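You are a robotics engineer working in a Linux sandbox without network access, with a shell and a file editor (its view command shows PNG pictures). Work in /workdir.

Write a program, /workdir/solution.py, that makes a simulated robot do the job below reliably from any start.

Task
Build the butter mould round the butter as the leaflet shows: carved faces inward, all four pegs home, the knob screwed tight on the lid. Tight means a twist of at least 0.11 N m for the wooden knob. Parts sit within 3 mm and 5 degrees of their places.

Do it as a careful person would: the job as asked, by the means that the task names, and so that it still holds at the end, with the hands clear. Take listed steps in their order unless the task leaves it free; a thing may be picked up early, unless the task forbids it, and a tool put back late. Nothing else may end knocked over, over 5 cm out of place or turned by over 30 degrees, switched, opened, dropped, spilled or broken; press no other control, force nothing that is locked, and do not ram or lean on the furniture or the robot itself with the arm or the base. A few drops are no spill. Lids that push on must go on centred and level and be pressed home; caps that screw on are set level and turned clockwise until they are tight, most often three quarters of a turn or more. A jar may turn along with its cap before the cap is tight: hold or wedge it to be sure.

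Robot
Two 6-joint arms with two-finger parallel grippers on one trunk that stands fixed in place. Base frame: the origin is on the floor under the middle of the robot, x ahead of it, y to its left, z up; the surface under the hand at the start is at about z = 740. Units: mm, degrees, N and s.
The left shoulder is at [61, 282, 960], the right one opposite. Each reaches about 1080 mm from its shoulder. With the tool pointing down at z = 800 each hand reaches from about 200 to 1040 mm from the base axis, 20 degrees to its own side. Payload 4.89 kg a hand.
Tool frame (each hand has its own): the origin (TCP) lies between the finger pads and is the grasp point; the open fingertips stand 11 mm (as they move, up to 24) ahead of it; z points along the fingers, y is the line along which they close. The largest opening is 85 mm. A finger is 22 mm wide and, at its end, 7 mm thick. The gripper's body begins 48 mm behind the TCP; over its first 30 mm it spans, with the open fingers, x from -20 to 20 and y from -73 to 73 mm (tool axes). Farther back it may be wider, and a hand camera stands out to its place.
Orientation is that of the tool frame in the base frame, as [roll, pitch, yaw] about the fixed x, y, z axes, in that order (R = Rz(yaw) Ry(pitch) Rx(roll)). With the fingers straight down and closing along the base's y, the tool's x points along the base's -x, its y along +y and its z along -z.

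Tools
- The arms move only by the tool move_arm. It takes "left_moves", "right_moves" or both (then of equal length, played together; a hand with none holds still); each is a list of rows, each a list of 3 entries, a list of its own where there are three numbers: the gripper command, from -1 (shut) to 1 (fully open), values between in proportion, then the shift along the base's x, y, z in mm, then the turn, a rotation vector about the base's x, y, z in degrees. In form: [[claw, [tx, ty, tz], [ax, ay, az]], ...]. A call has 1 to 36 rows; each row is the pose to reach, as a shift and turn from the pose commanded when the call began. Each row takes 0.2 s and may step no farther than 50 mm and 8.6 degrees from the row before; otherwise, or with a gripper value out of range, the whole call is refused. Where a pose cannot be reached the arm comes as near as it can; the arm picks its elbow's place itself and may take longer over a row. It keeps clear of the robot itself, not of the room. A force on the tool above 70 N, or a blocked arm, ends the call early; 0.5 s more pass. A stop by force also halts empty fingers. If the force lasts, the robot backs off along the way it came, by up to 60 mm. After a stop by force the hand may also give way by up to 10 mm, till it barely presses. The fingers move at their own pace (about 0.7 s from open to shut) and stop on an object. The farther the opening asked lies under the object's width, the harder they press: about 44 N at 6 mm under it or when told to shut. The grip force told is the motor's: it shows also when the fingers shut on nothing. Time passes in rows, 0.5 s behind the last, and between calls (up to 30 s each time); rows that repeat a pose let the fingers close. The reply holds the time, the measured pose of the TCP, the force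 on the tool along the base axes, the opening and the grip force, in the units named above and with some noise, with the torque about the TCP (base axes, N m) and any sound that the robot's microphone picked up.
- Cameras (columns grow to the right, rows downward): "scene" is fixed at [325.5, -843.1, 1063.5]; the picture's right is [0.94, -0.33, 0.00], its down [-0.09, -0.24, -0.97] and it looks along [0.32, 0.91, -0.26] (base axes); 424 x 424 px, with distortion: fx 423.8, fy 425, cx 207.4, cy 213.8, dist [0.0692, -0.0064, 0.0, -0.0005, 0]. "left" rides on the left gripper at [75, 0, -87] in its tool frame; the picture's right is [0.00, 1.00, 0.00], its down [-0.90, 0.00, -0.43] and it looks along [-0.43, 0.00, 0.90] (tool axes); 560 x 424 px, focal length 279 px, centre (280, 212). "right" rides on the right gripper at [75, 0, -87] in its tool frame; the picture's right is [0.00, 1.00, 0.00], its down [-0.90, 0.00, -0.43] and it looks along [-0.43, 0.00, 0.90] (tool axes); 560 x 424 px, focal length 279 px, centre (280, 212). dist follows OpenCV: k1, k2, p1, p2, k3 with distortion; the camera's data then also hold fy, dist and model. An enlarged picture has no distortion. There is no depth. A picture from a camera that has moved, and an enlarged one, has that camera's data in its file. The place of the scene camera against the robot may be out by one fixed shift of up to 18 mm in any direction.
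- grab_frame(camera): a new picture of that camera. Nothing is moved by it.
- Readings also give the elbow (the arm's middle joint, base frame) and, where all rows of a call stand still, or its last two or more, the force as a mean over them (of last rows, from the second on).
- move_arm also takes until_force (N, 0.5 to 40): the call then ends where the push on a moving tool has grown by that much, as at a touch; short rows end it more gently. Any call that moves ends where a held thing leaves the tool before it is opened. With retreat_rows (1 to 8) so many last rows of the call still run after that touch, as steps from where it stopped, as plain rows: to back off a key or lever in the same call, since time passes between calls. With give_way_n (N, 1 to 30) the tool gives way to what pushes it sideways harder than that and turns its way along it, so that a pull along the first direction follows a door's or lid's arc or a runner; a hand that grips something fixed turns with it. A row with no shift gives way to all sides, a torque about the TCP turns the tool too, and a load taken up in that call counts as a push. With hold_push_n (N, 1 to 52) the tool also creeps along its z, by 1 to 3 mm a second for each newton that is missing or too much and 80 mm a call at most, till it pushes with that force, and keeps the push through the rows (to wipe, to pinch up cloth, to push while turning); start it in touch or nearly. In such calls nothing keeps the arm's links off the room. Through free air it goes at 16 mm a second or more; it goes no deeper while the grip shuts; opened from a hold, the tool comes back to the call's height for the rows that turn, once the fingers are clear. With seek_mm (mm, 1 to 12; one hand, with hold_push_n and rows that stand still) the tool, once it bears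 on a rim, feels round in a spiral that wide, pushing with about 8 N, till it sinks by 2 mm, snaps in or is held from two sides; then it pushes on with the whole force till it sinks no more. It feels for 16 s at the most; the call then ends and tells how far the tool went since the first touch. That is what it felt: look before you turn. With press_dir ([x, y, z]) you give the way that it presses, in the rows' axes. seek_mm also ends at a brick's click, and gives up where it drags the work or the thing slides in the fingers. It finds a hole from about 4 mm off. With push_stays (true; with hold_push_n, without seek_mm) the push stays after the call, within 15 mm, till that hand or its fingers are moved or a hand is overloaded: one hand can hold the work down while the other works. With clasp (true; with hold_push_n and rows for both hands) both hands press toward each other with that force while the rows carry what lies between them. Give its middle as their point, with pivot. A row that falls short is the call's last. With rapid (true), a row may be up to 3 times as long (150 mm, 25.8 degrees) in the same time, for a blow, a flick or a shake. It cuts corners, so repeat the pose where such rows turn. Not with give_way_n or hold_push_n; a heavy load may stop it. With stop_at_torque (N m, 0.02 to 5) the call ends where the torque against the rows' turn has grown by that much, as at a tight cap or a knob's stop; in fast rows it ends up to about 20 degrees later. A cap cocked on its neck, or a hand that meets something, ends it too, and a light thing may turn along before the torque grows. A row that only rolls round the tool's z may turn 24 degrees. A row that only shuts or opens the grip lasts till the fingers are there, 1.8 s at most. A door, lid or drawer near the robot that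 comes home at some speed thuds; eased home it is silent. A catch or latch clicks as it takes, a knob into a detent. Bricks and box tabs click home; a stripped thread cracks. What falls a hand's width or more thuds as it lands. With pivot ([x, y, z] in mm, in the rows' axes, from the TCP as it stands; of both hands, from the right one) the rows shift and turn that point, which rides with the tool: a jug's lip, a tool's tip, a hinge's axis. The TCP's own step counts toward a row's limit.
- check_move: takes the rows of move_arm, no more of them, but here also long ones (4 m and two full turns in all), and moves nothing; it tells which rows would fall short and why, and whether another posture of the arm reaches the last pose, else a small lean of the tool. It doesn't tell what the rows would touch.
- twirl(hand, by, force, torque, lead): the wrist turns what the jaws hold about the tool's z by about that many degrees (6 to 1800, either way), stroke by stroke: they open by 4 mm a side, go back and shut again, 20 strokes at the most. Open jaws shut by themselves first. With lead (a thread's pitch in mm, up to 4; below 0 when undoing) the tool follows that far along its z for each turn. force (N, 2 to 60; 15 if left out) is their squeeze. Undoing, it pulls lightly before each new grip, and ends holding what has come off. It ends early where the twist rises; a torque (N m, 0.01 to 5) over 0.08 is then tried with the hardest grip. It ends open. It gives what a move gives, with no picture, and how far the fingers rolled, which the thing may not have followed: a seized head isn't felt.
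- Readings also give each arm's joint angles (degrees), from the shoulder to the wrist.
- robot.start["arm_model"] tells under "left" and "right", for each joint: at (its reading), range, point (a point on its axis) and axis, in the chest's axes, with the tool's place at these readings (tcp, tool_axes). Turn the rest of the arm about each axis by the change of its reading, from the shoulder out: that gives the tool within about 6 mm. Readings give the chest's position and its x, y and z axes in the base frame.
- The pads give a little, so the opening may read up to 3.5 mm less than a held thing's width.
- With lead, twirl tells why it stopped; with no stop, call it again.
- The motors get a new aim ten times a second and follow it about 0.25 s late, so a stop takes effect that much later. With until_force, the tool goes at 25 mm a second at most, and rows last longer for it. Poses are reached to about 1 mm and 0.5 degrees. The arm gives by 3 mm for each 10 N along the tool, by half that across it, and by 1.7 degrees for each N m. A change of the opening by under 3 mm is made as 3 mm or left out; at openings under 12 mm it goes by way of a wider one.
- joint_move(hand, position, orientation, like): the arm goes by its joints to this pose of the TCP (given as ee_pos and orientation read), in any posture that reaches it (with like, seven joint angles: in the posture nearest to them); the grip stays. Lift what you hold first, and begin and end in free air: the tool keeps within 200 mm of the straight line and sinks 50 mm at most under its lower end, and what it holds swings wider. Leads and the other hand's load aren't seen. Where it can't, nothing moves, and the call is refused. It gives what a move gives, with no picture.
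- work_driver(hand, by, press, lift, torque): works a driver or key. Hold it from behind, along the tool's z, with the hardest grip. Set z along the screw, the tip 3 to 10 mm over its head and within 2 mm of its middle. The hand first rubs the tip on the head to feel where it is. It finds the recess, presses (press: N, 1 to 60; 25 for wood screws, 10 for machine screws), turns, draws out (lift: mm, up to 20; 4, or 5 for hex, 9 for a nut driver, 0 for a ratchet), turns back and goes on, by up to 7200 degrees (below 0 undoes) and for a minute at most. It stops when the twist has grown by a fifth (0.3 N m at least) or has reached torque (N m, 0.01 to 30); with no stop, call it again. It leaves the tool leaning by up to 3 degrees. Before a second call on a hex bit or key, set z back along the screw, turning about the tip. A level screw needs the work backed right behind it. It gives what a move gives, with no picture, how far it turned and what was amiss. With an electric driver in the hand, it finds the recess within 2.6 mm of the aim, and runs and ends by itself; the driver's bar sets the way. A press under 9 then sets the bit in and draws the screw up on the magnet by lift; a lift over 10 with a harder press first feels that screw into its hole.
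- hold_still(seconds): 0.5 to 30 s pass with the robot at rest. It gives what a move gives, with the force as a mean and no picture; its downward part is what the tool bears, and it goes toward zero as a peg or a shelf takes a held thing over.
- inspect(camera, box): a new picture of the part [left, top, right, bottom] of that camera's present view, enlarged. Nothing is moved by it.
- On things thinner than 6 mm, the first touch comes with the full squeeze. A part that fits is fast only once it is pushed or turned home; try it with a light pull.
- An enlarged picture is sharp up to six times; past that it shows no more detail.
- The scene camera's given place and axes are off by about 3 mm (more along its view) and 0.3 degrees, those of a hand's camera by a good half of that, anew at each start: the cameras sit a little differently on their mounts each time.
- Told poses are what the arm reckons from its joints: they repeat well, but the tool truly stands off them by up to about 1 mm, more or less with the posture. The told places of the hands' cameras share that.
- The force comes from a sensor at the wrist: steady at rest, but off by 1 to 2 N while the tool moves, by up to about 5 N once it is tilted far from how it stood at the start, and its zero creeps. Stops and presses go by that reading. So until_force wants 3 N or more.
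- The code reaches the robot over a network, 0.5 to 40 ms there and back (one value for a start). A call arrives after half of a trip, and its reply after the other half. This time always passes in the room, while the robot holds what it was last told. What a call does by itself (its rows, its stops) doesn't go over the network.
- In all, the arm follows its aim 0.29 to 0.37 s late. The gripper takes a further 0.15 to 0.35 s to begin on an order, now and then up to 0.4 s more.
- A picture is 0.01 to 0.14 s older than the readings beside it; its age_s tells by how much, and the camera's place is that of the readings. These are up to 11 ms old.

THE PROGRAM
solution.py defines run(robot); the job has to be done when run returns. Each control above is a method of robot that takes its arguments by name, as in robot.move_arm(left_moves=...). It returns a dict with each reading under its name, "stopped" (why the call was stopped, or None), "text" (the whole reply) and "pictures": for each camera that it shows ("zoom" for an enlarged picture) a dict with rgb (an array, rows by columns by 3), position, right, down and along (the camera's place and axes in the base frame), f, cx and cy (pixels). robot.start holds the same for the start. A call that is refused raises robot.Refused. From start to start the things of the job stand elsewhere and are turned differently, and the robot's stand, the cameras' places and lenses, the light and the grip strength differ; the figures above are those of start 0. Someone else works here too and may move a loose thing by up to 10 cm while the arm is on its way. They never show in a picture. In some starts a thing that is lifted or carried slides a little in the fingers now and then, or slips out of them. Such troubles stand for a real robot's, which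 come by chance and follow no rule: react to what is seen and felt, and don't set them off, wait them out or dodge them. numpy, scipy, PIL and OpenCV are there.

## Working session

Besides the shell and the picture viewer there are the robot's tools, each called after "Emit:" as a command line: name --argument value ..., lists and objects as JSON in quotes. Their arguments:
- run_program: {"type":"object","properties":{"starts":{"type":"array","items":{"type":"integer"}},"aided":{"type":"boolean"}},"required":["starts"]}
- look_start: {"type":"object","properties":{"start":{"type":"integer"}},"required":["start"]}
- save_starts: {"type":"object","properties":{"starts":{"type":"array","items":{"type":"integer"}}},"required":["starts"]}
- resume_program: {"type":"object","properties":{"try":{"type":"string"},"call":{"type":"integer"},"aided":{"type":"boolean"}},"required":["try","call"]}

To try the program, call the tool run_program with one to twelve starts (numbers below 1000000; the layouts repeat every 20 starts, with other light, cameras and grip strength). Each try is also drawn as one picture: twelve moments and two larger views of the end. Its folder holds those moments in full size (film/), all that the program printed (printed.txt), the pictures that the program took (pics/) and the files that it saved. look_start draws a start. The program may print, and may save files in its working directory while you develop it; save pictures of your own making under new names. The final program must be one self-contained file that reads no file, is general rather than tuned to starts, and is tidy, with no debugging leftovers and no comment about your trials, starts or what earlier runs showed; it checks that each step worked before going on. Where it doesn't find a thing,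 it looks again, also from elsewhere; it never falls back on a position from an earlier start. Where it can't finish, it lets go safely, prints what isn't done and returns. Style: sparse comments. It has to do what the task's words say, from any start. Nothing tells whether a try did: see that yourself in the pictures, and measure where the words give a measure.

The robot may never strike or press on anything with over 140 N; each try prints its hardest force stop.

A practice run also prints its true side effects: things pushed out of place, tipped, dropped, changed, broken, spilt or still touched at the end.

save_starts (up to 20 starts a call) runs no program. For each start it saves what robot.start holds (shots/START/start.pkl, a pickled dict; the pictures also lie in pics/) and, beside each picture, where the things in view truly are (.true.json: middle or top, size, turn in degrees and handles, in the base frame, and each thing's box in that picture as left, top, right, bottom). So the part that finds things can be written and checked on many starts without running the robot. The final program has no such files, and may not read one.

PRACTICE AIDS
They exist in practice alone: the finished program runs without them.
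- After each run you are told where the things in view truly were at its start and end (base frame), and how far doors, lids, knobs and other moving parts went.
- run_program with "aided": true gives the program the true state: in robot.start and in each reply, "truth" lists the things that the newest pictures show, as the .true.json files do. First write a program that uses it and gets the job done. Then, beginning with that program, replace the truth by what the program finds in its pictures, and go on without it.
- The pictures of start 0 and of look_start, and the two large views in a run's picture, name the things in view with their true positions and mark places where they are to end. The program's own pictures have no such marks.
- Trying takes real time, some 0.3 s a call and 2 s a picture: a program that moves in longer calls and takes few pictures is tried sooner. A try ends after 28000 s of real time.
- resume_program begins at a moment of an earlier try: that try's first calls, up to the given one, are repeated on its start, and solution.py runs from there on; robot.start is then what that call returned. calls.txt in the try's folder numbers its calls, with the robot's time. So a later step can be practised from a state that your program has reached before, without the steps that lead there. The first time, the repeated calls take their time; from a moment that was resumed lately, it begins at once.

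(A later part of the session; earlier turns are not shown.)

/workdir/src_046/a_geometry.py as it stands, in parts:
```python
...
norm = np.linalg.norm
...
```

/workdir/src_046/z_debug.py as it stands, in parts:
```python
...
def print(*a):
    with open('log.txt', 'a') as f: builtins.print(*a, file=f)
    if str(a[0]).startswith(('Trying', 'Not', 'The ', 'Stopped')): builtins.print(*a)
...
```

View /workdir/tmp/v169.png

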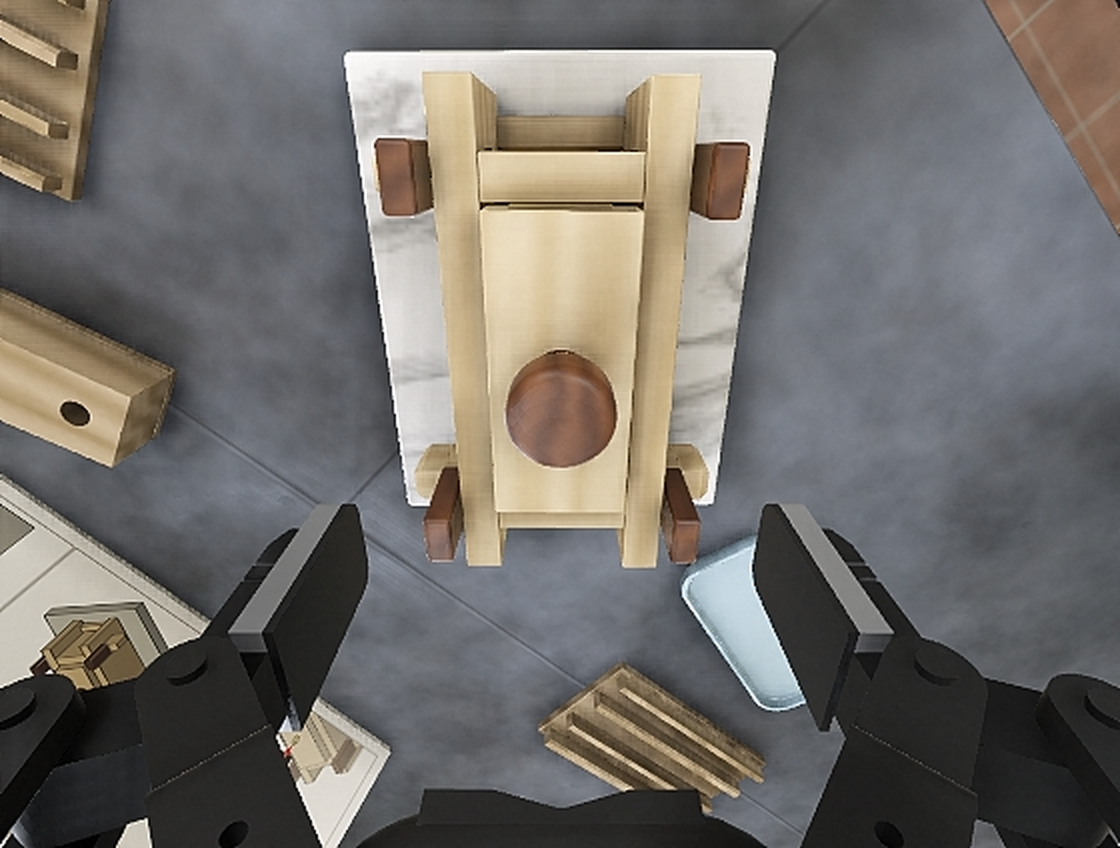

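```bash
cd /workdir; cat > tmp/chk71.py <<'E'
import numpy as np
D={164:((553,5,-29),[(493,38,-29),(612,-27,-29)],[(535,-26,151),(571,37,-29)],[(588,-72,151),(468,-6,150),(637,17,-29),(518,82,-30)],[(554,6,-29),(552,6,-29)]),
166:((580,10,-26),[(642,-20,154),(519,38,154)],[(564,-23,154),(597,41,-26)],[(619,-66,154),(497,-8,154),(664,25,-26),(541,84,-26)],[(581,9,155),(581,9,-25)]),
167:((528,-32,-174),[(461,-38,5),(596,-25,5)],[(525,5,6),(531,-67,-174)],[(600,-75,5),(465,-88,5),(591,26,6),(456,13,5)],[(528,-32,6)]),
168:((481,9,-37),[(426,50,-37),(535,-33,-37)],[(459,-20,143),(503,37,-37)],[(504,-73,143),(566,8,143),(457,90,-37),(395,9,143)],[(482,9,143),(482,8,-37)]),
169:((434,10,44),[(482,57,44),(384,-37,44)],[(409,36,44),(458,-17,-136)],[(447,94,44),(517,20,44),(419,-74,43),(350,-1,43)],[(434,10,-136),(434,10,-137)]),
171:((656,-71,90),[(656,-139,89),(657,-3,89)],[(620,-71,90),(693,-72,-91)],[(606,-3,-90),(707,-140,-91),(605,-139,89),(708,-4,89)],[(657,-72,91),(656,-72,-90)]),
172:((634,-88,-128),[(592,-141,52),(675,-34,52)],[(606,-65,52),(662,-110,-128)],[(716,-65,-128),(632,-172,51),(635,-3,52),(552,-109,52)],[(634,-87,52),(634,-87,52)]),
173:((502,-104,145),[(446,-65,144),(557,-144,144)],[(480,-134,144),(523,-76,-36)],[(476,-24,144),(527,-185,-36),(586,-103,-36),(417,-106,-36)],[(502,-104,-36),(502,-104,-35)]),
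174:((546,3,-13),[(480,19,-13),(612,-13,-14)],[(538,-32,167),(555,38,-13)],[(491,68,166),(468,-31,166),(624,36,-14),(600,-62,166)],[(546,5,166),(546,3,167)]),
175:((461,-42,-75),[(479,-107,105),(444,24,104)],[(427,-51,105),(497,-33,-76)],[(430,-120,-75),(528,-94,-76),(493,37,104),(395,11,105)],[(461,-42,-74),(461,-42,-75)]),
176:((504,26,-13),[(438,43,-14),(570,11,-14)],[(495,-8,167),(513,62,-13)],[(450,92,166),(582,60,166),(558,-38,166),(426,-7,-14)],[(505,26,-13),(505,26,167)]),
177:((609,6,164),[(674,-13,164),(543,25,164)],[(598,-29,164),(619,40,-16)],[(529,-24,163),(558,73,164),(688,36,-17),(659,-62,-17)],[(608,6,-16),(609,6,-16)])}
for s,(b,ends,sides,pegs,mid) in D.items():
    a=np.radians(b[2]); R=np.array([[np.cos(a),np.sin(a)],[-np.sin(a),np.cos(a)]])
    worst=0; wy=0; faces=[]
    for L,h in ((ends,(68,0)),(sides,(0,36)),(pegs,(68,50.5)),(mid,(0,0))):
        for p in L:
            q=R@(np.array(p[:2])-b[:2]); worst=max(worst,np.linalg.norm(np.abs(q)-h)); wy=max(wy,abs((p[2]-b[2]+90)%180-90))
            if L is sides: faces.append(int(round(np.sign(q[1])*np.cos(np.radians(p[2]-b[2])))))
            if s==169 and L is pegs: print('   peg',q.round(1))
    print(s,round(worst,1),wy,faces)
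E
python3 tmp/chk71.py; cat src/b_vision.py
```

```text
164 1.4 1 [1, 1]
166 2.4 1 [1, 1]
167 2.1 1 [1, 1]
168 1.4 0 [1, 1]
   peg [67.7 51.4]
   peg [ 66.7 -50.5]
   peg [-69.1 -50. ]
   peg [-68.1  50.4]
169 1.5 1 [1, 1]
171 1.8 1 [1, 1]
172 1.5 1 [1, 1]
173 1.8 1 [1, 1]
174 2.0 1 [1, 1]
175 1.3 1 [1, 1]
176 1.7 1 [1, 1]
177 1.6 1 [1, 1]
# ---------------------------------------------------------------- vision

SEEN, SURE = 0.5, 0.62


def lookup(image, pixels):
    flat = (pixels.reshape(1, -1, 2) - 0.5).astype(np.float32)
    chunks = [cv2.remap(image, flat[:, k:k + 30000], None, cv2.INTER_LINEAR)
              for k in range(0, flat.shape[1], 30000)]
    return np.concatenate(chunks, axis=1).reshape(pixels.shape[:-1] + image.shape[2:])


def edge_field(image, blur, spread):
    """Edge directions as doubled angles, with a length near 1 at any clear edge."""
    smooth = cv2.GaussianBlur(image, (0, 0), blur)
    gy, gx = np.gradient(smooth, axis=(0, 1))
    xx, yy, xy = (gx * gx).sum(2), (gy * gy).sum(2), (gx * gy).sum(2)
    floor = (1.2 + 0.016 * smooth.mean(2)) ** 2
    field = np.dstack([xx - yy, 2 * xy]) / (xx + yy + floor)[..., None]
    return cv2.GaussianBlur(field, (0, 0), spread)


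def hue_of(image):
    """Redness and yellowness of each pixel, taking the greyest things in view as neutral."""
    logs = np.log(image + 4)
    hue = logs[..., :2] - logs[..., 1:]
    lit = hue[image[..., 1] >= min(50, np.median(image[..., 1]))]
    warmth = lit.sum(1)
    return np.moveaxis(hue - np.median(lit[warmth <= np.percentile(warmth, 40)], axis=0), 2, 0)


def doubled(normals):
    return np.stack([normals[..., 0] ** 2 - normals[..., 1] ** 2, 2 * normals[..., 0] * normals[..., 1]], -1)


class View:
    """A picture, the camera's pose, and the gripper that hides a part of it."""

    def __init__(self, picture, mount, hand, width):
        self.rgb = picture["rgb"].astype(np.float32)
        self.size = np.array(self.rgb.shape[1::-1])
        self.focal = picture["f"]
        self.centre = np.array([picture["cx"], picture["cy"]])
        self.told = np.eye(4)
        self.told[:3, :3] = Rotation.from_matrix(
            np.column_stack([picture[axis] for axis in ("right", "down", "along")])).as_matrix()
        self.told[:3, 3] = picture["position"]
        self.camera = self.told @ mount
        self.hand, self.width = hand, width
        self.gripper = [planes_of(points) for points in gripper_solids(width)]
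        self.smooth = cv2.GaussianBlur(self.rgb, (0, 0), 0.9)
        self.field = edge_field(self.rgb, 1.1, 2.5)
        self.hue = hue_of(self.smooth)

    def project(self, points, camera=None):
        camera = self.camera if camera is None else camera
        local = (points - camera[:3, 3]) @ camera[:3, :3]
        return self.centre + self.focal * local[..., :2] / np.maximum(local[..., 2:], 1)

    def cells(self, pixels):
        return tuple(np.clip(pixels[..., axis], 0, self.size[axis] - 1).astype(int) for axis in (1, 0))

    def clear(self, points, others=()):
        """Which points are in the picture with nothing in front of them."""
        pixels = self.project(points)
        keep = ((pixels > 4) & (pixels < self.size - 4)).all(1)
        for solids, frame in [(self.gripper, self.hand)] + [(shape.solids, at) for shape, at in others]:
            back = inv(frame)
            eye, local = carry(back, self.camera[:3, 3]), carry(back, points)
            for planes in solids:
                keep &= ~hidden_by(planes, eye, local)
        return keep

    def samples(self, shape, at, others=()):
        """The shape's visible edge points, in its own frame, and the edges' normals in the picture."""
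        index = shape.seen_from(carry(inv(at), self.camera[:3, 3]))
        index = index[self.clear(carry(at, shape.points[index]), others)]
        points = shape.points[index]
        run = self.project(carry(at, points + 0.5 * shape.along[index])) - self.project(carry(at, points))
        length = norm(run, axis=1)
        share = np.minimum(1, length / (0.7 * length.max(initial=1e-9)))
        keep = np.diff(np.floor(np.cumsum(share)), prepend=0) > 0
        return points[keep], (run[:, ::-1] * (1, -1))[keep] / length[keep, None]

    def edges(self, pixels, normals, reach):
        """The offset along each normal to the likeliest edge, and how clear that edge is (0 to 1)."""
        steps = np.arange(-reach - 1.5, reach + 1.6, 0.5)
        profile = lookup(self.smooth, pixels[:, None] + steps[:, None] * normals[:, None])
        slope = norm(profile[:, 4:] - profile[:, :-4], axis=2) / 2
        slope /= 1.2 + 0.016 * profile.mean((1, 2))[:, None]
        before, here, after = slope[:, :-2], slope[:, 1:-1], slope[:, 2:]
        steps = steps[3:-3]
        worth = np.where((here >= before) & (here > after), np.sqrt(here) * np.exp(-(steps / reach) ** 2), 0)
        rows, best = np.arange(len(pixels)), worth.argmax(1)
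        before, here, after = before[rows, best], here[rows, best], after[rows, best]
        offset = steps[best] + np.clip(0.25 * (after - before) / (2 * here - before - after + 1e-6), -0.25, 0.25)
        return offset, np.where(worth[rows, best] > 0, here ** 2 / (here ** 2 + 0.6), 0)

    def blind(self):
        """The pixels at the picture's border or behind the gripper."""
        mask = np.ones(self.size[::-1], np.uint8)
        mask[2:-2, 2:-2] = 0
        for points in gripper_solids(self.width):
            pixels = np.clip(self.project(carry(self.hand, points)), -5000, 5000)
            cv2.fillConvexPoly(mask, cv2.convexHull(pixels.astype(np.int32)), 1)
        return cv2.dilate(mask, np.ones((5, 5))) > 0

    def bare(self):
        """The pixels that show the bare table, which is grey and rather dark."""
        light = self.smooth.mean(2)
        grey = ~self.blind & (cv2.blur(np.hypot(*self.hue), (3, 3)) < 0.13)
        table = grey & (light < 1.65 * np.percentile(light[grey], 35)) if grey.any() else grey
        table, white = (cv2.morphologyEx(mask.astype(np.uint8), cv2.MORPH_OPEN, np.ones((5, 5)))
                        for mask in (table, grey & ~table))
        return table > cv2.morphologyEx(white, cv2.MORPH_CLOSE, np.ones((25, 25)))

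    def paper(self):
        return ~self.blind & ~self.bare & (np.hypot(*self.hue) < 0.16)

    def likeness(self, stuff):
        """How well each pixel's hue fits the material (0 to 1)."""
        red, yellow = self.hue
        margin = {"wood": np.minimum(yellow - 0.01, yellow - red + 0.06),
                  "butter": yellow - 2 * red,
                  "walnut": np.minimum(red - 0.07, red - 0.55 * yellow)}.get(stuff, np.ones_like(red))
        return np.clip(margin / 0.07, 0, 1).astype(np.float32)


class Fit:
    """A shape's pose as fitted to views, with the share of its edges that were found."""

    def __init__(self, at, score=0.0, matches=()):
        self.at, self.score, self.matches = at, score, matches
        self.count = sum(len(match[0]) for match in matches)


def refine(views, shape, frame, rest, step, sigma, others):
    """Fits the pose frame @ nudge(step) @ rest; sigma is how far each of the six may stray."""
    free = np.flatnonzero(sigma)
    probes = np.vstack([np.zeros(6), 0.05 * np.eye(6)[free]])
    prior = 4.0 / sigma[free] ** 2
    step = step.copy()
    for index, reach in enumerate((5, 4, 3, 2.5, 2, 2, 2)):
        at = frame @ nudge(step) @ rest
        if index in (0, 2, 5):
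            samples = [(view, *view.samples(shape, at, others)) for view in views]
            samples = [sample for sample in samples if len(sample[1]) >= 12]
            if not samples:
                return Fit(at)
        poses, rows = frame @ nudge(step + probes) @ rest, []
        for view, points, normals in samples:
            pixels = view.project(carry_all(poses, points))
            offset, clarity = view.edges(pixels[0], normals, reach)
            tolerance = 1.0 + 0.25 * view.focal / norm(carry(at, shape.middle) - view.camera[:3, 3])
            rows.append((offset, clarity, ((pixels[1:] - pixels[0]) * normals).sum(2).T / 0.05,
                         pixels[0] + offset[:, None] * normals, np.full(len(points), tolerance)))
        offset, clarity, slopes, edges, tolerance = map(np.concatenate, zip(*rows))
        change = np.zeros(len(free))
        for _ in range(4):
            miss = offset - slopes @ change
            weight = clarity / (1 + (miss / (0.3 * reach)) ** 2) ** 2
            change = np.linalg.solve(slopes.T @ (weight[:, None] * slopes) + np.diag(prior),
                                     slopes.T @ (weight * offset) - prior * step[free])
        step[free] += change
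    _, points, normals = zip(*samples)
    cuts = np.cumsum([len(part) for part in points])[:-1]
    return Fit(frame @ nudge(step) @ rest, np.mean(clarity * np.exp(-(miss / tolerance) ** 2)),
               list(zip(points, normals, np.split(edges, cuts), np.split(weight, cuts))))


def colour_match(views, shape, at, others):
    """How well the inside of the shape's outline has its material's colour (0 to 1)."""
    core = carry(at, shape.core)
    values = np.concatenate([lookup(view.likeness(shape.stuff), view.project(core))[view.clear(core, others)]
                             for view in views])
    return min(1, values.mean() / 0.7) if len(values) else 1


def fit(view, shape, guess, span, others=(), frame=None, slack=0.0):
    """Searches round the guess, span being the range of each shift and turn in the given frame.

    Those with no span may still give by slack.
    """
    frame = guess if frame is None else frame
    rest = inv(frame) @ guess
    span = np.array(span, float)
    points, normals = view.samples(shape, guess, others)
    if len(points) < 12:
        return Fit(guess)
    points, normals = points[::len(points) // 150 + 1], normals[::len(points) // 150 + 1]
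    trials = np.random.default_rng(0).triangular(-1, 0, 1, (min(4000, 25 ** np.count_nonzero(span)), 6)) * span
    poses = frame @ nudge(trials) @ rest
    pixels = view.project(carry_all(poses, points))
    support = (lookup(view.field, pixels) * doubled(normals)).sum(2).mean(1)
    starts = [np.zeros(6)]
    for _ in range(5):
        best = support.argmax()
        starts.append(trials[best])
        support[norm(pixels - pixels[best], axis=2).max(1) < 5] = -1
        if support.max() < 0:
            break
    sigma = np.where(span > 0, span, slack)
    fits = [refine([view], shape, frame, rest, start, sigma, others) for start in starts]

    def merit(found):
        strayed = norm(view.project(carry(found.at, points)) - view.project(carry(guess, points)), axis=1).mean()
        return found.score * min(1, found.count / len(points)) - min(0.08, 0.02 * strayed)

    best = max(fits, key=merit)
    best.score *= colour_match([view], shape, best.at, others)
    return best


def detect(view, shape, rest, centre, radius, others=(), turns=180, limit=6):
    """Fits of a shape that stands as in rest, shifted and turned to anywhere near the centre."""
    reach = norm(carry(rest, shape.corners)[:, :2], axis=1).max()
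    scale = 1.0 if reach < 45 else 2.0
    margin = int(reach / scale) + 4
    ticks = np.arange(-int(radius / scale) - margin, int(radius / scale) + margin + 1) * scale
    grid = np.dstack(np.meshgrid(centre[0] + ticks, centre[1] + ticks))
    index = shape.seen_from(carry(inv(rest), (0, 0, 1e5)))
    points, along = carry(rest, shape.points[index]), shape.along[index] @ rest[:3, :3].T
    level = np.abs(along[:, 2]) < 0.3
    points, along = points[level], along[level, :2] / norm(along[level, :2], axis=1, keepdims=True)

    def flattened(image, height):
        return lookup(image, view.project(np.dstack([grid, np.full(grid.shape[:2], height)])))

    top = points[:, 2].max()
    tiers = np.round((top - points[:, 2]) / 7)
    size = [cv2.getOptimalDFTSize(len(ticks))] * 2
    layers = []
    for tier in np.unique(tiers):
        if np.mean(tiers == tier) > 0.12:
            field = edge_field(flattened(view.smooth, points[tiers == tier, 2].mean()), 0.8, 0.9)
            layers.append((tiers == tier, np.fft.fft2((field @ (1, 1j)).astype(np.complex64), size)))
    best, best_yaw = np.zeros((len(ticks),) * 2), np.zeros((len(ticks),) * 2)
    for yaw in np.arange(0, turns, np.degrees(2.4 * scale / reach)):
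        turn = pose(yaw=yaw)[:2, :2]
        spectrum = 0
        for chosen, layer in layers:
            stamp = np.zeros(size, np.complex64)
            column, row = np.round(points[chosen, :2] @ turn.T / scale).astype(int).T
            np.add.at(stamp, (row, column), -doubled(along[chosen] @ turn.T) @ (1, 1j))
            spectrum = spectrum + layer * np.conj(np.fft.fft2(stamp))
        support = np.fft.ifft2(spectrum).real[:len(ticks), :len(ticks)] / len(points)
        best_yaw[support > best] = yaw
        best = np.maximum(best, support)
    best *= cv2.blur(flattened(view.likeness(shape.stuff), carry(rest, shape.corners)[:, 2].max()), (5, 5))
    best[norm(grid - centre[:2], axis=2) > radius] = 0
    fits = []
    for _ in range(limit):
        peak = np.unravel_index(best.argmax(), best.shape)
        if best[peak] < 0.12:
            break
        frame = pose(*grid[peak], TABLE, best_yaw[peak])
        best[norm(grid - grid[peak], axis=2) < 9] = 0
        guess = frame @ pose(z=-TABLE) @ rest
        found = fit(view, shape, guess, (5, 5, 0, 0, 0, 5 if turns > 1 else 0), others, frame)
        if found.count:
            fits.append(found)
    fits.sort(key=lambda found: -found.score)
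    return [found for k, found in enumerate(fits) if all(apart(found.at, other.at) > 35 for other in fits[:k])]


@functools.lru_cache(None)
def sketches_of(shape):
    """Directions to look from, and for each some edge points, their neighbours along the edge and inner points."""
    rng = np.random.default_rng(0)
    directions = Rotation.random(400, rng).apply((0, 0, 1))
    sketches = []
    for direction in directions:
        index = shape.seen_from(shape.middle + 350 * direction)
        length = np.cumsum(norm(np.cross(shape.along[index], direction), axis=1))
        index = index[np.searchsorted(length, (np.arange(40) + 0.5) * length[-1] / 40)]
        sketches.append(np.vstack([shape.points[index], shape.points[index] + shape.along[index],
                                   rng.choice(shape.core, 40)]))
    return directions, np.array(sketches) - shape.middle


class Tracer:
    """Rough, quick scores for many poses of a shape's middle in one view."""

    BINS = 12

    def __init__(self, view, shape):
        self.view, self.shape = view, shape
        colour = view.likeness(shape.stuff) * ~view.bare
        field = edge_field(view.rgb, 0.9, 0.6)
        angle = np.arctan2(field[..., 1], field[..., 0]) / (2 * np.pi) * self.BINS
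        edges = cv2.Canny(view.smooth.astype(np.uint8), 14, 28, L2gradient=True) > 0
        edges &= (norm(field, axis=2) > 0.35) & (cv2.dilate(colour, np.ones((5, 5))) > 0.6)
        gaps = [~edges | (np.abs(wrap(angle - k, self.BINS)) > 1.1) for k in range(self.BINS)]
        self.distance = np.array([cv2.distanceTransform(gap.astype(np.uint8), cv2.DIST_L2, 5) for gap in gaps])
        self.colour = np.where(view.blind, 0.8, cv2.blur(colour, (3, 3)))

    def score(self, poses, blur):
        view = self.view
        directions, sketches = sketches_of(self.shape)
        eye = np.einsum("nij,ni->nj", poses[:, :3, :3], view.camera[:3, 3] - poses[:, :3, 3])
        pixels = view.project(carry_all(poses, sketches[(eye @ directions.T).argmax(1)]))
        starts, ends, inner = np.split(pixels, 3, axis=1)
        run, cells = ends - starts, view.cells(starts)
        bins = np.round(np.arctan2(run[..., 0], -run[..., 1]) / np.pi * self.BINS).astype(int) % self.BINS
        edge = np.where(view.blind[cells], 0.4, 1 / (1 + (self.distance[(bins, *cells)] / blur) ** 2))
        return edge.mean(1) * self.colour[view.cells(inner)].mean(1)


def evolve(tracers, spots, others, rng):
    """Poses of the shape's middle, bred from random ones at the spots; the best come first."""
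    shape = tracers[0].shape
    corners = shape.corners[::len(shape.corners) // 40 + 1] - shape.middle
    half = shape.bounds[-1] - shape.middle
    stride = np.r_[1, 1, 1, np.minimum(57 / np.sqrt(half ** 2 @ (1 - np.eye(3))), 3)]

    def sunk(poses):
        return np.maximum(TABLE - 2 - (poses[:, 2, :3] @ corners.T).min(1) - poses[:, 2, 3], 0)

    turns = Rotation.random(100000, rng).as_rotvec(degrees=True)
    poses = nudge(np.hstack([rng.choice(spots, len(turns)), turns]))
    poses = poses[sunk(poses) < 6][:30000]
    if not len(poses):
        return []
    for keep, step in zip((1200, 800, 600, 400, 300, 250, 200, 150, 100, 100), (10, 8, 6, 5, 4, 3, 2.5, 2, 1.5, 1)):
        scores = np.concatenate([np.mean([tracer.score(batch, 1 + step / 2) for tracer in tracers], axis=0)
                                 for batch in np.array_split(poses, len(poses) // 2000 + 1)]) - 0.02 * sunk(poses)
        inner = carry_all(poses, shape.core[:10] - shape.middle).reshape(-1, 3)
        for thing, at in others:
            scores -= thing.holds(at, inner).reshape(len(poses), -1).mean(1)
        poses = poses[np.argsort(-scores)]
        niches = np.round(np.hstack([poses[:, :3, 3] / (norm(half) / 5 + 4), 2.5 * poses[:, 2, :3]]))
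        best = poses[np.sort(np.unique(niches, axis=0, return_index=True)[1])[:keep]]
        changes = rng.normal(size=(10 * keep, 6)) * (rng.random((10 * keep, 6)) < 0.5) * step * stride
        poses = np.concatenate([best, np.resize(best, (10 * keep, 4, 4)) @ nudge(changes)])
    return best


def settle(views, shape, middle, others):
    """Fits a shape from a rough pose of its middle: levelled where that fits as well, else free."""
    rest = pose(*-shape.middle)
    fits = [refine(views, shape, middle, rest, np.zeros(6), np.full(6, 6.0), others)]
    axis = middle[:3, np.abs(middle[2, :3]).argmax()]
    if abs(axis[2]) > 0.97:
        frame = pose(*middle[:3, 3])
        level = nudge(np.r_[0, 0, 0, np.degrees(np.cross(axis, (0, 0, np.sign(axis[2]))))]) @ inv(frame) @ middle
        fits.append(refine(views, shape, frame, level @ rest, np.zeros(6), np.array([6.0, 6, 6, 0, 0, 6]), others))
        fits[-1].score += 0.015
    for found in fits:
        found.score *= colour_match(views, shape, found.at, others)
        found.score *= share_inside(carry(found.at, shape.core), others) < 0.1
    return max(fits, key=lambda found: found.score)


def likely_spots(room, tracers, centre, spread, rng):
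    """Random points over the table round the centre that have the shape's colour in the views."""
    spots = np.column_stack([rng.normal(centre, spread, (600000, 2)), TABLE + 4 + np.abs(rng.normal(0, 55, 600000))])
    spots = spots[room.over_table(spots)]
    cells = [tracer.view.cells(tracer.view.project(spots)) for tracer in tracers]
    seen = np.array([~tracer.view.blind[cell] for tracer, cell in zip(tracers, cells)])
    coloured = np.array([tracer.colour[cell] for tracer, cell in zip(tracers, cells)])
    return spots[(seen.sum(0) >= 2) & ((seen * coloured).sum(0) > 0.7 * seen.sum(0))]


def search(room, shape, centre, others, limit):
    """Fits of up to limit such shapes that lie in any way near the centre, or else farther off."""
    rng, views = np.random.default_rng(0), room.views
    tracers = [Tracer(view, shape) for view in views]
    fits = []

    def known(but=None):
        return list(others) + [(shape, found.at) for found in fits if found is not but]

    for spread in (65, 130, 220):
        spots = likely_spots(room, tracers, centre, spread, rng) if len(fits) < limit else ()
        while len(fits) < limit and len(spots):
            starts = []
            for at in evolve(tracers, spots, known(), rng):
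                near = sum(norm((at - other)[:3, 3]) < 15 for other in starts)
                if len(starts) < 12 and near < 4 and room.over_table(at[None, :3, 3]).all():
                    starts.append(at)
            best = max([settle(views, shape, at, known()) for at in starts], key=lambda f: f.score, default=None)
            if best is None or best.score < SEEN + 0.06:
                break
            fits.append(best)
    return [settle(views, shape, found.at @ pose(*shape.middle), known(found)) for found in fits]


class Surroundings:
    """What several views tell of the free room round a place."""

    CELL, SPAN = 5, 420

    def __init__(self, views, centre, bed):
        self.views = views
        self.corner = np.array(centre[:2]) - self.SPAN
        ticks = np.arange(0, 2 * self.SPAN + 1, self.CELL)
        self.grid = np.dstack(np.meshgrid(*(self.corner[:, None] + ticks), [TABLE]))
        bare, seen, paper = (self._in_any(self.grid, mask) for mask in (
            lambda view: view.bare, lambda view: ~view.blind, lambda view: view.paper))
        marble = SLAB.holds(raised(bed, -1), self.grid.reshape(-1, 3)).reshape(bare.shape)
        self.room = self._depth(bare & (self.grid[..., 0] > 230))
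        self.top = self._spanned((self.room > 12) | marble)
        self.cluttered = ~bare & ~marble
        white, known = (cv2.blur(mask.astype(np.float32), (28, 28)) for mask in (paper & self.cluttered, seen))
        leaflet = self.cluttered & (self._depth(white <= 0.62 * known + 0.05) < 80)
        self.leaflet = np.where(leaflet, np.minimum(50 + 2.5 * self._depth(leaflet), 275), 0)

    def _in_any(self, points, mask):
        return np.any([mask(view)[view.cells(view.project(points))] for view in self.views], axis=0)

    def _depth(self, mask):
        return cv2.distanceTransform(np.pad(mask, 1).astype(np.uint8), cv2.DIST_L2, 5)[1:-1, 1:-1] * self.CELL

    @staticmethod
    def _spanned(mask):
        """The convex hull of the mask and the grid's middle, with a margin."""
        cells = np.vstack([np.argwhere(mask.T), np.array(mask.shape) // 2]).astype(np.int32)
        hull = cv2.fillConvexPoly(np.zeros(mask.shape, np.uint8), cv2.convexHull(cells), 1)
        return cv2.dilate(hull, np.ones((7, 7))) > 0

    def _cells(self, points):
        cells = np.clip(np.round((points[:, :2] - self.corner) / self.CELL), 0, len(self.grid) - 1).astype(int)
        return cells[:, 1], cells[:, 0]

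    def over_table(self, points):
        return self.top[self._cells(points)]

    def risk(self, points):
        """A rough count of the points that lie inside something."""
        cells, height = self._cells(points), points[:, 2] - TABLE
        chance = np.interp(height, (20, 24, 40, 46, 85, 95), (1, 0.4, 0.4, 0.1, 0.1, 0)) * self.cluttered[cells]
        chance[height < self.leaflet[cells]] = 1
        return chance[~self._in_any(points, lambda view: view.bare)].sum()

    def clearance(self, points):
        """How far the table is free all round under the points."""
        return self.room[self._cells(points)].min()

    def open_spots(self):
        """The roomiest places on the table."""
        room, spots = self.room.copy(), []
        while len(spots) < 10 and room.max() > 45:
            spots.append(self.grid[np.unravel_index(room.argmax(), room.shape)])
            room[norm(self.grid - spots[-1], axis=2) < 80] = 0
        return spots


def calibrate(views, fits):
    """The camera's offset on its mount and the bed's pose that best explain several views of the bed."""
    start = pose(*fits[0].at[:2, 3], TABLE, yaw_of(fits[0].at))
    sigma = np.array([2, 2, 2, 0.25, 0.25, 0.25, 20, 20, 0.3, 0.08, 0.08, 5])

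    def misses(values):
        mount, bed = nudge(values[:6]), start @ nudge(values[6:])
        rows = []
        for view, found in zip(views, fits):
            points, normals, pixels, weight = found.matches[0]
            miss = ((view.project(carry(bed, points), view.told @ mount) - pixels) * normals).sum(1)
            rows.append(miss * np.sqrt(weight))
        return np.concatenate(rows)

    values = least_squares(lambda v: np.concatenate([misses(v), 3 * v / sigma]), np.zeros(12)).x
    return nudge(values[:6]), start @ nudge(values[6:]), np.sqrt(np.mean(misses(values) ** 2))
```

```bash
cd /workdir; cat src/c_parts.py; sed -n 215,330p src/a_geometry.py; cat runs/071_start169/pics/419_right.json
```

```text
# ---------------------------------------------------------------- parts

UPRIGHT, HALF_TURN = np.eye(4), pose(yaw=180)
TWO_WAYS, ALL_ROUND = (0, 180), range(0, 360, 30)
SLANTING, STEEPEST = 26.0, 63.0


class Grip:
    """The hand's pose on a part, the part's width there and how much wider the fingers open.

    A final grip may bring the part into the mould; any other only moves it to a better place.
    detours is how often the part has to be set down on the way from this grip to a new, final one.
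    """

    def __init__(self, shape, frame, width, margin=16, cost=0, final=False):
        self.frame, self.width, self.margin, self.cost, self.final = frame, width, margin, cost, final
        self.standoff = carry(inv(frame), shape.corners)[:, 2].max() + 30
        wide = hand_points(width + margin)
        self.sweep = np.vstack([hand_points(width)] + [wide + (0, 0, back) for back in (0, 25, 50)])
        self.slanting = tilt_of(frame) > SLANTING
        self.detours = 4

    def suits(self, rest):
        """Whether the hand stays above the table with the part resting so."""
        return tilt_of(rest @ self.frame) < STEEPEST and carry(rest @ self.frame, self.sweep)[:, 2].min() > 0.2


def pinches(shape, spot, width, leans=(0,), depth=0.0, past=np.inf, **traits):
    """Grips that close along the spot's y and lean about it to either side.

    The fingertips go depth beyond the spot, but their corners at most past beyond its yz plane.
    """
    grips = []
    for lean, spin in itertools.product(sorted({*leans, *np.negative(leans)}), TWO_WAYS):
        sine, cosine = np.abs(pose(pitch=lean)[[0, 2], 2])
        back = finger_reach(width) - min(depth, (past - 11 * cosine) / (sine + 1e-6))
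        grips.append(Grip(shape, pose(yaw=spin) @ spot @ pose(pitch=lean) @ pose(z=back), width, **traits))
    return grips


class Kind:
    """A sort of part.

    At first it stands on one side of the robot, with its foot so high over the table. play is how far
    it may stray on the bed, lies are the ways it can rest on the table and turns those it fits in.
    Its twins are the further changes of pose after which it looks the same. bite is how far the fingers
    may shut under its width, and sure is the score that tells it from things like it.
    """

    def __init__(self, name, shape, count, side, foot, play, grips, lies=(UPRIGHT,), turns=TWO_WAYS,
                 reversible=False, bite=np.inf, sure=0.7):
        self.name, self.shape, self.count, self.side = name, shape, count, side
        self.grips, self.turns, self.bite, self.sure = grips, turns, bite, sure
        self.stored = pose(z=TABLE + foot)
        self.play = np.array([play[0], play[1], 0, 0, 0, play[2]])
        self.round = turns is ALL_ROUND
        self.twins = [pose(yaw=yaw) for yaw in range(0, 180, 30 if self.round else 180)]
        self.twins += reversible * [pose(z=2 * shape.middle[2], pitch=180)]
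        centred = [lie @ pose(*-shape.middle, spin) for lie in lies for spin in TWO_WAYS]
        self.rests = [raised(at, -carry(at, shape.corners)[:, 2].min()) for at in centred]
        for rest in 3 * self.rests:
            usable = [grip for grip in grips if grip.suits(rest)]
            fewest = min((0 if grip.final else grip.detours for grip in usable), default=4)
            for grip in usable:
                grip.detours = min(grip.detours, fewest + 1)


END_BOARD = Kind(
    "end board", END, 2, "right", 8, (1.5, 8, 2),
    pinches(END, pose(z=45, yaw=90), 16, (0, 12, 24), final=True)
    + pinches(END, pose(z=61, yaw=90), 16, (0, 20, 40), margin=12, cost=8, final=True)
    + pinches(END, pose(z=62), 56, (0, 30, 45, 60), depth=5, past=6.5, margin=14, cost=5)
    + pinches(END, pose(z=64), 56, (90,), depth=8, past=6.5, margin=14, cost=60)
    + pinches(END, pose(-6, 50, 37.9, 90, 0, 90), 27.8, margin=14, cost=60)
    + pinches(END, pose(-6, -50, 37.9, 90, 0, 90), 27.8, margin=14, cost=60),
    lies=(UPRIGHT, pose(pitch=90)), reversible=True)
COLD_BUTTER = Kind(
    "butter", BUTTER, 1, "left", 4, (4, 4, 3),
    pinches(BUTTER, pose(z=22), 48, (0, 12, 24), final=True)
    + pinches(BUTTER, pose(z=27.5), 48, (45,), depth=4)
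    + pinches(BUTTER, pose(z=27.5, roll=90), 51.8, (0, 45), depth=4),
    lies=(UPRIGHT, pose(pitch=90), pose(roll=90)), reversible=True, bite=2.8, sure=0.73)
CARVED_SIDE = Kind(
    "carved side", SIDE, 2, "left", 8, (6, 8, 3),
    pinches(SIDE, pose(-15, 0, 47), 16, (0, 12, 24), final=True)
    + pinches(SIDE, pose(-15, 0, 61), 16, (0, 20, 40), margin=12, cost=8, final=True)
    + pinches(SIDE, pose(87.25, 0, 32, 90), 21.5, (60,), past=2, margin=8, cost=40)
    + pinches(SIDE, pose(-87.25, 0, 32, 90), 21.5, (60,), past=2, margin=8, cost=40)
    + pinches(SIDE, pose(0, 5, 37.5, roll=90), 75, margin=10, cost=90)
    + pinches(SIDE, pose(0, -5, 37.5, roll=-90), 75, margin=10, cost=90),
    lies=(UPRIGHT, pose(roll=90)), turns=(0,), reversible=True, sure=SURE)
LOCKING_PEG = Kind(
    "peg", PEG, 4, "right", 7, (3, 3, 4),
    pinches(PEG, pose(z=60.5), 11, final=True)
    + pinches(PEG, pose(z=63), 11, (12, 24), cost=1, final=True)
    + pinches(PEG, pose(z=63, yaw=90), 22, (0, 12, 24), margin=10, cost=4, final=True)
    + pinches(PEG, pose(z=67), 11, (35, 45, 55), past=9, margin=14, cost=8, final=True)
    + pinches(PEG, pose(z=48, yaw=90), 22, (35, 45, 55), past=4, margin=12, cost=8, final=True)
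    + pinches(PEG, pose(z=62, yaw=90), 22, (45, 55), past=4, margin=12, cost=14, final=True)
    + pinches(PEG, pose(z=52), 11, (90, 125), depth=8, past=8, margin=12, cost=10)
    + pinches(PEG, pose(z=52, yaw=90), 22, (90, 125), depth=4, past=4, margin=12, cost=10)
    + pinches(PEG, pose(z=19, yaw=90), 7.4, (90, 125), depth=4, past=4, margin=14, cost=20)
    + pinches(PEG, pose(0, 4, 38.5, roll=90), 77, margin=8, cost=30)
    + pinches(PEG, pose(0, -4, 38.5, roll=-90), 77, margin=8, cost=30),
    lies=(pose(roll=90), pose(pitch=90)), sure=SURE)
MOULD_LID = Kind(
    "lid", LID, 1, "right", 0, (3, 3, 3),
    pinches(LID, pose(z=12.8), 54, final=True)
    + pinches(LID, pose(z=14), 54, (12,), cost=5, final=True)
    + pinches(LID, pose(z=11), 54, (45,), margin=12)
    + pinches(LID, pose(z=7.5), 54, (135,), margin=8)
    + pinches(LID, pose(z=14, roll=180), 54, margin=8)
    + pinches(LID, pose(35, 0, 11.15, roll=90), 22.3, (0, 45), margin=12),
    lies=(UPRIGHT, pose(pitch=90), pose(roll=90), pose(roll=154.3)))
WOODEN_KNOB = Kind(
    "knob", KNOB, 1, "right", 0, (3, 3, 0),
    pinches(KNOB, pose(z=21), 35.5, final=True)
    + pinches(KNOB, pose(z=27.5), 35.5, (20, 35, 50), depth=6, margin=14)
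    + pinches(KNOB, pose(z=27.5), 35.5, (75, 100), depth=6, margin=14, cost=60)
    + pinches(KNOB, pose(z=23), 35.5, (122, 135), depth=6, margin=14, cost=60),
    lies=(UPRIGHT, pose(pitch=75)), turns=ALL_ROUND, sure=0.66)
MIDDLE_GRIPS = pinches(SIDE, pose(z=47), 16, (0, 12, 24))


class Load:
    """A held part: its grip, its pose in the hand and where it was picked up."""

    def __init__(self, kind, grip, seat, source):
        self.kind, self.grip, self.seat, self.source = kind, grip, seat, source
        self.for_mould = False


class Piece:
    """A part that is on the bed, and its pose in the bed's frame."""

    def __init__(self, kind, at):
        self.kind, self.at = kind, at
        self.seen = False


class Trail:
    """What is known of the loose parts of one kind.

    leads are the poses they were seen in, room is the free room round them if it was surveyed,
    haunts are places where one was lost, duds those where a close look showed none,
    and misses are the poses of the hand that failed to get one.
    """

    def __init__(self):
        self.leads, self.room = [], None
        self.haunts, self.duds, self.misses = [], [], []



def mirrored(points, axis):
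    flipped = points.copy()
    flipped[:, axis] *= -1
    return [points, flipped]


MARBLE_TOP, BASE_TOP, LID_TOP = 22.0, 32.5, 22.3
SLOT_X, SIDE_Y, HOLE_Y = 68.0, 36.0, 50.5
BOARD_HEIGHT, TENON_TOP, TENON_TIP, SHANK = 75.0, 51.8, 71.0, 33.0

SLAB = Shape("stone", [box(both(115), both(92), (0, MARBLE_TOP))])
BED = Shape(
    "stone",
    [np.vstack([box(both(115), both(92), (0, 21.5)), box(both(114.5), both(91.5), [MARBLE_TOP])]),
     np.vstack([box(both(59.5), both(27.7), (22, 31)), box(both(58), both(27.7), [BASE_TOP])]),
     *mirrored(np.vstack([box((76, 90), both(27.7), (22, 31)), box((77.5, 90), both(27.7), [BASE_TOP])]), 0)],
    carving(pose(z=BASE_TOP)))
END = Shape(
    "wood",
    [box(both(8), both(28), (0, BOARD_HEIGHT)),
     *mirrored(np.vstack([box(both(8), (28, 67.5), (24, TENON_TOP)), box(both(5.6), [TENON_TIP], (26.4, 49.4))]), 1)],
    [(pose(y=y, z=TENON_TOP), rectangle(both(4), both(6))) for y in both(HOLE_Y)])
SIDE = Shape(
    "wood",
    [box(both(98), both(8), (0, BOARD_HEIGHT))],
    [(pose(x, y, 37.5, roll=-90 * np.sign(y)), rectangle(both(8.5), both(14.5)))
     for x in both(SLOT_X) for y in both(8)])
CARVED_FACE = Shape("carving", [box(both(50), (-8, -7.99), (20, 55))], carving(pose(y=-8, z=37.5, roll=90)))
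BUTTER = Shape("butter", [rounded_box(both(56.7), both(25.6), (0, 55), 6)])
PEG = Shape(
    "walnut",
    [rounded_box(both(11), both(5.5), (SHANK, 77), 1.5),
     np.vstack([box(both(3.7), both(5.5), (9.5, SHANK)), box(both(2.4), both(3), [0])])])
LID = Shape(
    "wood",
    [np.vstack([box(both(59), both(27), (3, LID_TOP)), box(both(56), both(24), [0])]),
     turned([(4, LID_TOP), (4, 32.8), (2.8, 34)], 12)])
KNOB = Shape(
    "walnut",
    [turned([(11.2, 14), (17.2, 20), (17.9, 22), (17.9, 33), (16.6, 36.3), (13, 38)], 32),
     turned([(12, 0), (11.2, 14)], 24)])


def finger_reach(width):
    """How far the fingertips stand ahead of the grasp point."""
    return np.sqrt(57.0 ** 2 - (width / 2 - 6) ** 2) - 32.8


def gripper_solids(width):
    half, tip = width / 2, -finger_reach(width)
    finger = [
        box(both(11.5), (half + 0.3, half + 14), (tip - 0.5, tip + 40)),
        box(both(14.5), (half - 1, half + 33), (tip + 38, tip + 60)),
        np.vstack([box(both(20), (half - 1, half + 14), [tip + 52]), box(both(20), (4, 22), [90])]),
        np.vstack([box(both(18), (half + 16, half + 33), [tip + 48]), box(both(18), (50, 78), (65, 95))])]
    body = np.vstack([box(both(14), both(25), [49]), box(both(22), both(42), (70, 100))])
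    return [body] + [solid for points in finger for solid in mirrored(points, 1)]


@functools.lru_cache(None)
def hand_points(width):
    """Points on the outside of the fingers, the gripper and the camera."""
    half, tip = width / 2, -finger_reach(width)
    finger = [box((-11, -4, 4, 11), (half, half + min(7 + rise / 3, 14)), [tip + rise]) for rise in range(0, 40, 6)]
    finger += [box((-16, 0, 16), (half + 14, min(half + 33, 76)), [tip + rise]) for rise in (45, 60, 75)]
    return np.vstack(mirrored(np.vstack(finger), 1) + [
        box((-14, 0, 14), (-24, -8, 8, 24), [48]), box(both(21), range(-60, 61, 20), [78]),
        turned([(45, z) for z in (100, 130, 160, 190)], 10), box((-100, -78, -56), (-25, 0, 25), (80, 100, 125))])


{"position": [379.1, -42.9, 1043.0], "right": [-0.6904, 0.7235, -0.0001], "down": [0.6531, 0.6231, 0.4303], "along": [0.3113, 0.2971, -0.9027], "f": 278.8, "cx": 280.0, "cy": 212.0, "age_s": 0.03}
```

```bash
cd /workdir; cat src/c_hand.py; ls runs/071_start169/pics/*_right.png | wc -l
```

```text
# ---------------------------------------------------------------- hands

CRUISE, LOW = 965.0, TABLE + 100
FOLDED, STRETCHED = 230.0, 800.0
BLOCKED = 1000.0

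Posture = collections.namedtuple("Posture", "heading wrist inward stretch joints")


def slant_cost(frame):
    tilt = min(tilt_of(frame), STEEPEST)
    return tilt / 6 + (tilt / 20) ** 2


class Hand:
    """One arm: straight moves, the fingers and the camera."""

    def __init__(self, robot, side):
        self.robot, self.side = robot, side
        self.sign = 1 if side == "left" else -1
        self.shoulder = np.array([60.0, 420.0 * self.sign, 960.0])
        self.mount = np.eye(4)
        self.read(robot.start)
        self.aim, self.opening = self.at, 85.0
        self.wide = self.view_of(robot.start["pictures"][side])
        self.lens = inv(self.at) @ self.wide.told
        self.load = None

    def read(self, reply):
        side = self.side
        self.at = pose(*reply[side + "_ee_pos"], *reply[side + "_orientation"][::-1]) @ FLIP
        self.width = reply[side + "_grip_width"]
        self.squeeze = reply[side + "_finger_force"]
        self.stopped = reply["stopped"]

    def posture(self, target):
        """How the arm stands with the hand at the target."""
        centre = carry(target, (0, 0, 242))
        x, y, _ = centre - self.shoulder
        heading = np.arctan2(y, x) + self.sign * np.arcsin(127 / max(np.hypot(x, y), 150))
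        across = np.array([-np.sin(heading), np.cos(heading), 0])
        link = np.cross(across, target[:3, 2])
        link /= norm(link)
        forearm_end = centre - 100 * link + 127 * self.sign * across
        return Posture(np.degrees(heading), np.degrees(np.arctan2(-link @ target[:3, 1], link @ target[:3, 0])),
                       -self.sign * across @ target[:3, 2], norm(forearm_end - self.shoulder),
                       np.array([centre, centre - 100 * link, forearm_end]))

    def wrist(self, target):
        return self.posture(target).wrist

    def stretch_above(self, target):
        return self.posture(raised(target, max(CRUISE - target[2, 3], 0))).stretch

    def reaches(self, target):
        """Whether the hand can come down to the target, upright or along its fingers, clear of the robot itself."""
        there = self.posture(target)
        return (there.stretch > FOLDED and abs(there.wrist) < 165 and there.inward < 0.72
                and self.sign * there.heading > -56 and there.joints[0, 0] > 190
                and max(self.stretch_above(target), self.stretch_above(target @ pose(z=70))) < STRETCHED)

    def leaned(self, target):
        """The target, leaning toward the shoulder as far as is needed to reach it."""
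        heading = pose(yaw=self.posture(target).heading)
        for lean in range(0, 40, 4):
            at = heading @ pose(pitch=-lean) @ inv(heading) @ target
            at[:3, 3] = target[:3, 3]
            if self.stretch_above(at) < STRETCHED:
                break
        return at

    def strain(self, target):
        """How awkward the target is for the arm; BLOCKED or more if it is out of reach."""
        there = self.posture(target)
        blocked = tilt_of(target) > STEEPEST or not self.reaches(target)
        return slant_cost(target) + (there.wrist / 60) ** 2 + blocked * (BLOCKED + there.stretch)

    def lookouts(self):
        spots = [(x, y * self.sign, 1080, 0) for x, y in ((500, 280), (700, 280), (820, 400), (560, 20), (560, 500))]
        spots += [(x, y * self.sign, 1040, 70 * self.sign) for y in (420, 160) for x in (450, 620, 780)]
        return [pose(*spot) for spot in spots]

    def easiest(self, targets):
        return min(targets, key=lambda target: abs(self.wrist(target)))

    def send(self, poses, **stops):
        claw = float(np.clip(self.opening / 42.5 - 1, -1, 1))
        rows = [[claw, (at[:3, 3] - self.aim[:3, 3]).tolist(), turn_of(at @ inv(self.aim)).tolist()] for at in poses]
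        self.read(self.robot.move_arm(**{self.side + "_moves": rows}, **stops))

    def path(self, target, step):
        """The next rows toward the target, turning the way the wrist can go, and whether they reach it."""
        start = self.aim
        before, after = self.posture(start), self.posture(target)
        turn = after.heading + after.wrist - before.heading - before.wrist
        lean = turn_of(pose(yaw=-turn) @ target @ inv(start))
        shift = target[:3, 3] - start[:3, 3]
        count = int(max(norm(shift) / step, (abs(turn) + norm(lean)) / 8)) + 1
        poses = []
        for share in np.arange(1, count + 1) / count:
            at = pose(yaw=turn * share) @ nudge(np.r_[0, 0, 0, lean * share]) @ start
            at[:3, 3] = start[:3, 3] + shift * share
            poses.append(at)
        limit = 20 if abs(turn) > 150 else 34
        return poses[:limit], count <= limit

    def check_grip(self):
        if abs(self.width - self.load.grip.width) > 3 or self.squeeze < 2.5:
            load, self.load = self.load, None
            raise Dropped(load.kind, self.at @ load.seat)

    def handle_stop(self):
        """Goes on after a stop only if the load merely slid in the fingers."""
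        self.aim = self.at
        if not (self.load and "left the tool" in self.stopped):
            raise Trouble("the %s arm was stopped: %s" % (self.side, self.stopped))
        self.send([self.aim])
        self.check_grip()

    def go(self, target, step=45.0, settle=0):
        """Moves through free air."""
        for _ in range(10):
            poses, last = self.path(target, step)
            self.send(poses + poses[-1:] * settle)
            self.aim = poses[-1]
            error = self.at[:3, 3] - self.aim[:3, 3]
            if self.stopped:
                self.handle_stop()
            elif norm(error) > 2 or norm(turn_of(self.at @ inv(self.aim))) > 1.2:
                self.aim = self.at
            else:
                self.aim = pose(*error / 3) @ self.aim
                if last:
                    return
        raise Trouble("the %s arm cannot reach its place" % self.side)

    def feel(self, target, force, step=4.0):
        """Moves until it touches something; returns how far short of the target it ended."""
        way = (target - self.aim)[:3, 3]
        way /= norm(way) + 1e-9
        last = False
        while not last:
            poses, last = self.path(target, step)
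            self.send(poses, until_force=force)
            if not self.stopped:
                self.aim = poses[-1]
            elif "as was asked" in self.stopped:
                self.aim = pose(*way * (way @ (self.at - self.aim)[:3, 3])) @ self.aim
                break
            else:
                self.handle_stop()
                last = False
        return way @ (target - self.at)[:3, 3]

    def grip(self, opening):
        self.opening = opening
        self.send([self.aim])

    def rise(self, height=CRUISE, step=45.0):
        if self.aim[2, 3] < height - 3:
            self.go(raised(self.aim, height - self.aim[2, 3]), step)

    def arrive(self, target):
        """Comes to rest at the target, feeling its way if the hand slants or goes down among the things."""
        wary = tilt_of(target) > SLANTING or target[2, 3] < LOW
        if wary and (self.aim - target)[2, 3] > 3 and self.feel(target, 6, 5) > 3:
            raise Trouble("the %s hand met something on its way down" % self.side)
        self.go(target, settle=2)

    def travel(self, target, opening=None):
        """Goes up, across and down to the target."""
        far = apart(self.aim, target) > 12 or norm(turn_of(target @ inv(self.aim))) > 12
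        if far:
            self.rise()
        if opening is not None and not self.load:
            self.opening = opening
        if far and target[2, 3] < CRUISE - 3:
            self.go(raised(target, CRUISE - target[2, 3]))
        self.arrive(target)

    def park(self):
        spot = pose(400, 480 * self.sign, 1080)
        if apart(self.aim, spot) > 10:
            self.travel(spot, 85)

    def view_of(self, picture):
        return View(picture, self.mount, self.at, self.width)

    def look(self, points=None):
        """A picture, enlarged round the points if any are given."""
        if points is not None:
            pixels = self.wide.project(points, self.at @ self.lens)
            low, high = np.maximum(pixels.min(0) - 25, 0), np.minimum(pixels.max(0) + 25, self.wide.size)
            if (high - low).min() > 40 and ((high - low) / self.wide.size).max() < 0.8:
                reply = self.robot.inspect(camera=self.side, box=[int(edge) for edge in (*low, *high)])
                return self.view_of(reply["pictures"]["zoom"])
        return self.view_of(self.robot.grab_frame(camera=self.side)["pictures"][self.side])

    def take(self, kind, at, grip):
        """Brings the open fingers round the part from close by and shuts them."""
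        target = at @ grip.frame
        start = target @ pose(z=grip.standoff)
        self.arrive(start)
        if self.feel(target, 6, 5) < 2.5:
            self.grip(max(grip.width - kind.bite, 0))
            if self.squeeze > 2.5 and abs(self.width - grip.width) < 3:
                x, _, z = (inv(self.at) @ target)[:3, 3]
                self.load = Load(kind, grip, pose(x, 0, z) @ inv(grip.frame), at)
                return
            self.grip(grip.width + grip.margin)
        self.go(start, 15)
        raise Trouble("the fingers did not get round the %s" % kind.name)

    def check_load(self, view):
        """Sees whether the part has slid along the fingers; in a slanting grip the camera cannot tell."""
        self.check_grip()
        load = self.load
        if not load.grip.slanting:
            found = fit(view, load.kind.shape, self.at @ load.seat, (0, 0, 12, 0, 0, 0), frame=self.at, slack=0.15)
            drop = (inv(self.at) @ found.at - load.seat)[2, 3]
            if found.score > SEEN and abs(drop) > 1.5:
                load.seat = raised(load.seat, drop)

    def lower(self, target, force):
        """Goes down until the load bears with that force, slowly from a little above the target on."""
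        if self.feel(raised(target, 8), force, 3) < 1.5:
            self.feel(raised(target, -12 - force / 2), force, 1.2 if force > 4 else 0.8)

    def wiggle(self, force):
        """Feels round for the hole under a load that bears on its rim, and pushes it in."""
        self.send([self.aim] * 3, hold_push_n=force, seek_mm=3, press_dir=[0, 0, -1])
        self.aim = self.at

    def release(self):
        grip, self.load = self.load.grip, None
        self.grip(grip.width + min(grip.margin, 11))
        self.go(self.aim @ pose(z=grip.standoff + 5), 15)

    def put_down(self, at):
        """Sets the load down in that pose, turning it only when it is well on its way."""
        self.rise()
        self.go(pose(*0.4 * (at @ inv(self.load.seat) - self.aim)[:2, 3]) @ self.aim)
        self.travel(raised(at @ inv(self.load.seat), 45))
        self.check_load(self.look())
        target = at @ inv(self.load.seat)
        self.go(raised(target, 30), 20, settle=1)
        self.lower(target, 4)
        self.release()

    def twirl(self, angle, pitch, grasp, opening, **how):
        """Turns a thing along its thread and returns what the robot tells.

        Unless the thing has come off, the fingers then open and the hand goes back to the grasp.
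        """
        reply = self.robot.twirl(hand=self.side, by=angle, lead=pitch * np.sign(angle), **how)
        self.read(reply)
        self.aim, self.opening = self.at, 0
        if "come off" in reply["text"]:
            grasp = raised(grasp, (self.at - grasp)[2, 3])
        else:
            self.grip(opening)
        self.go(grasp, 5, settle=1)
        return reply["text"]


27
```

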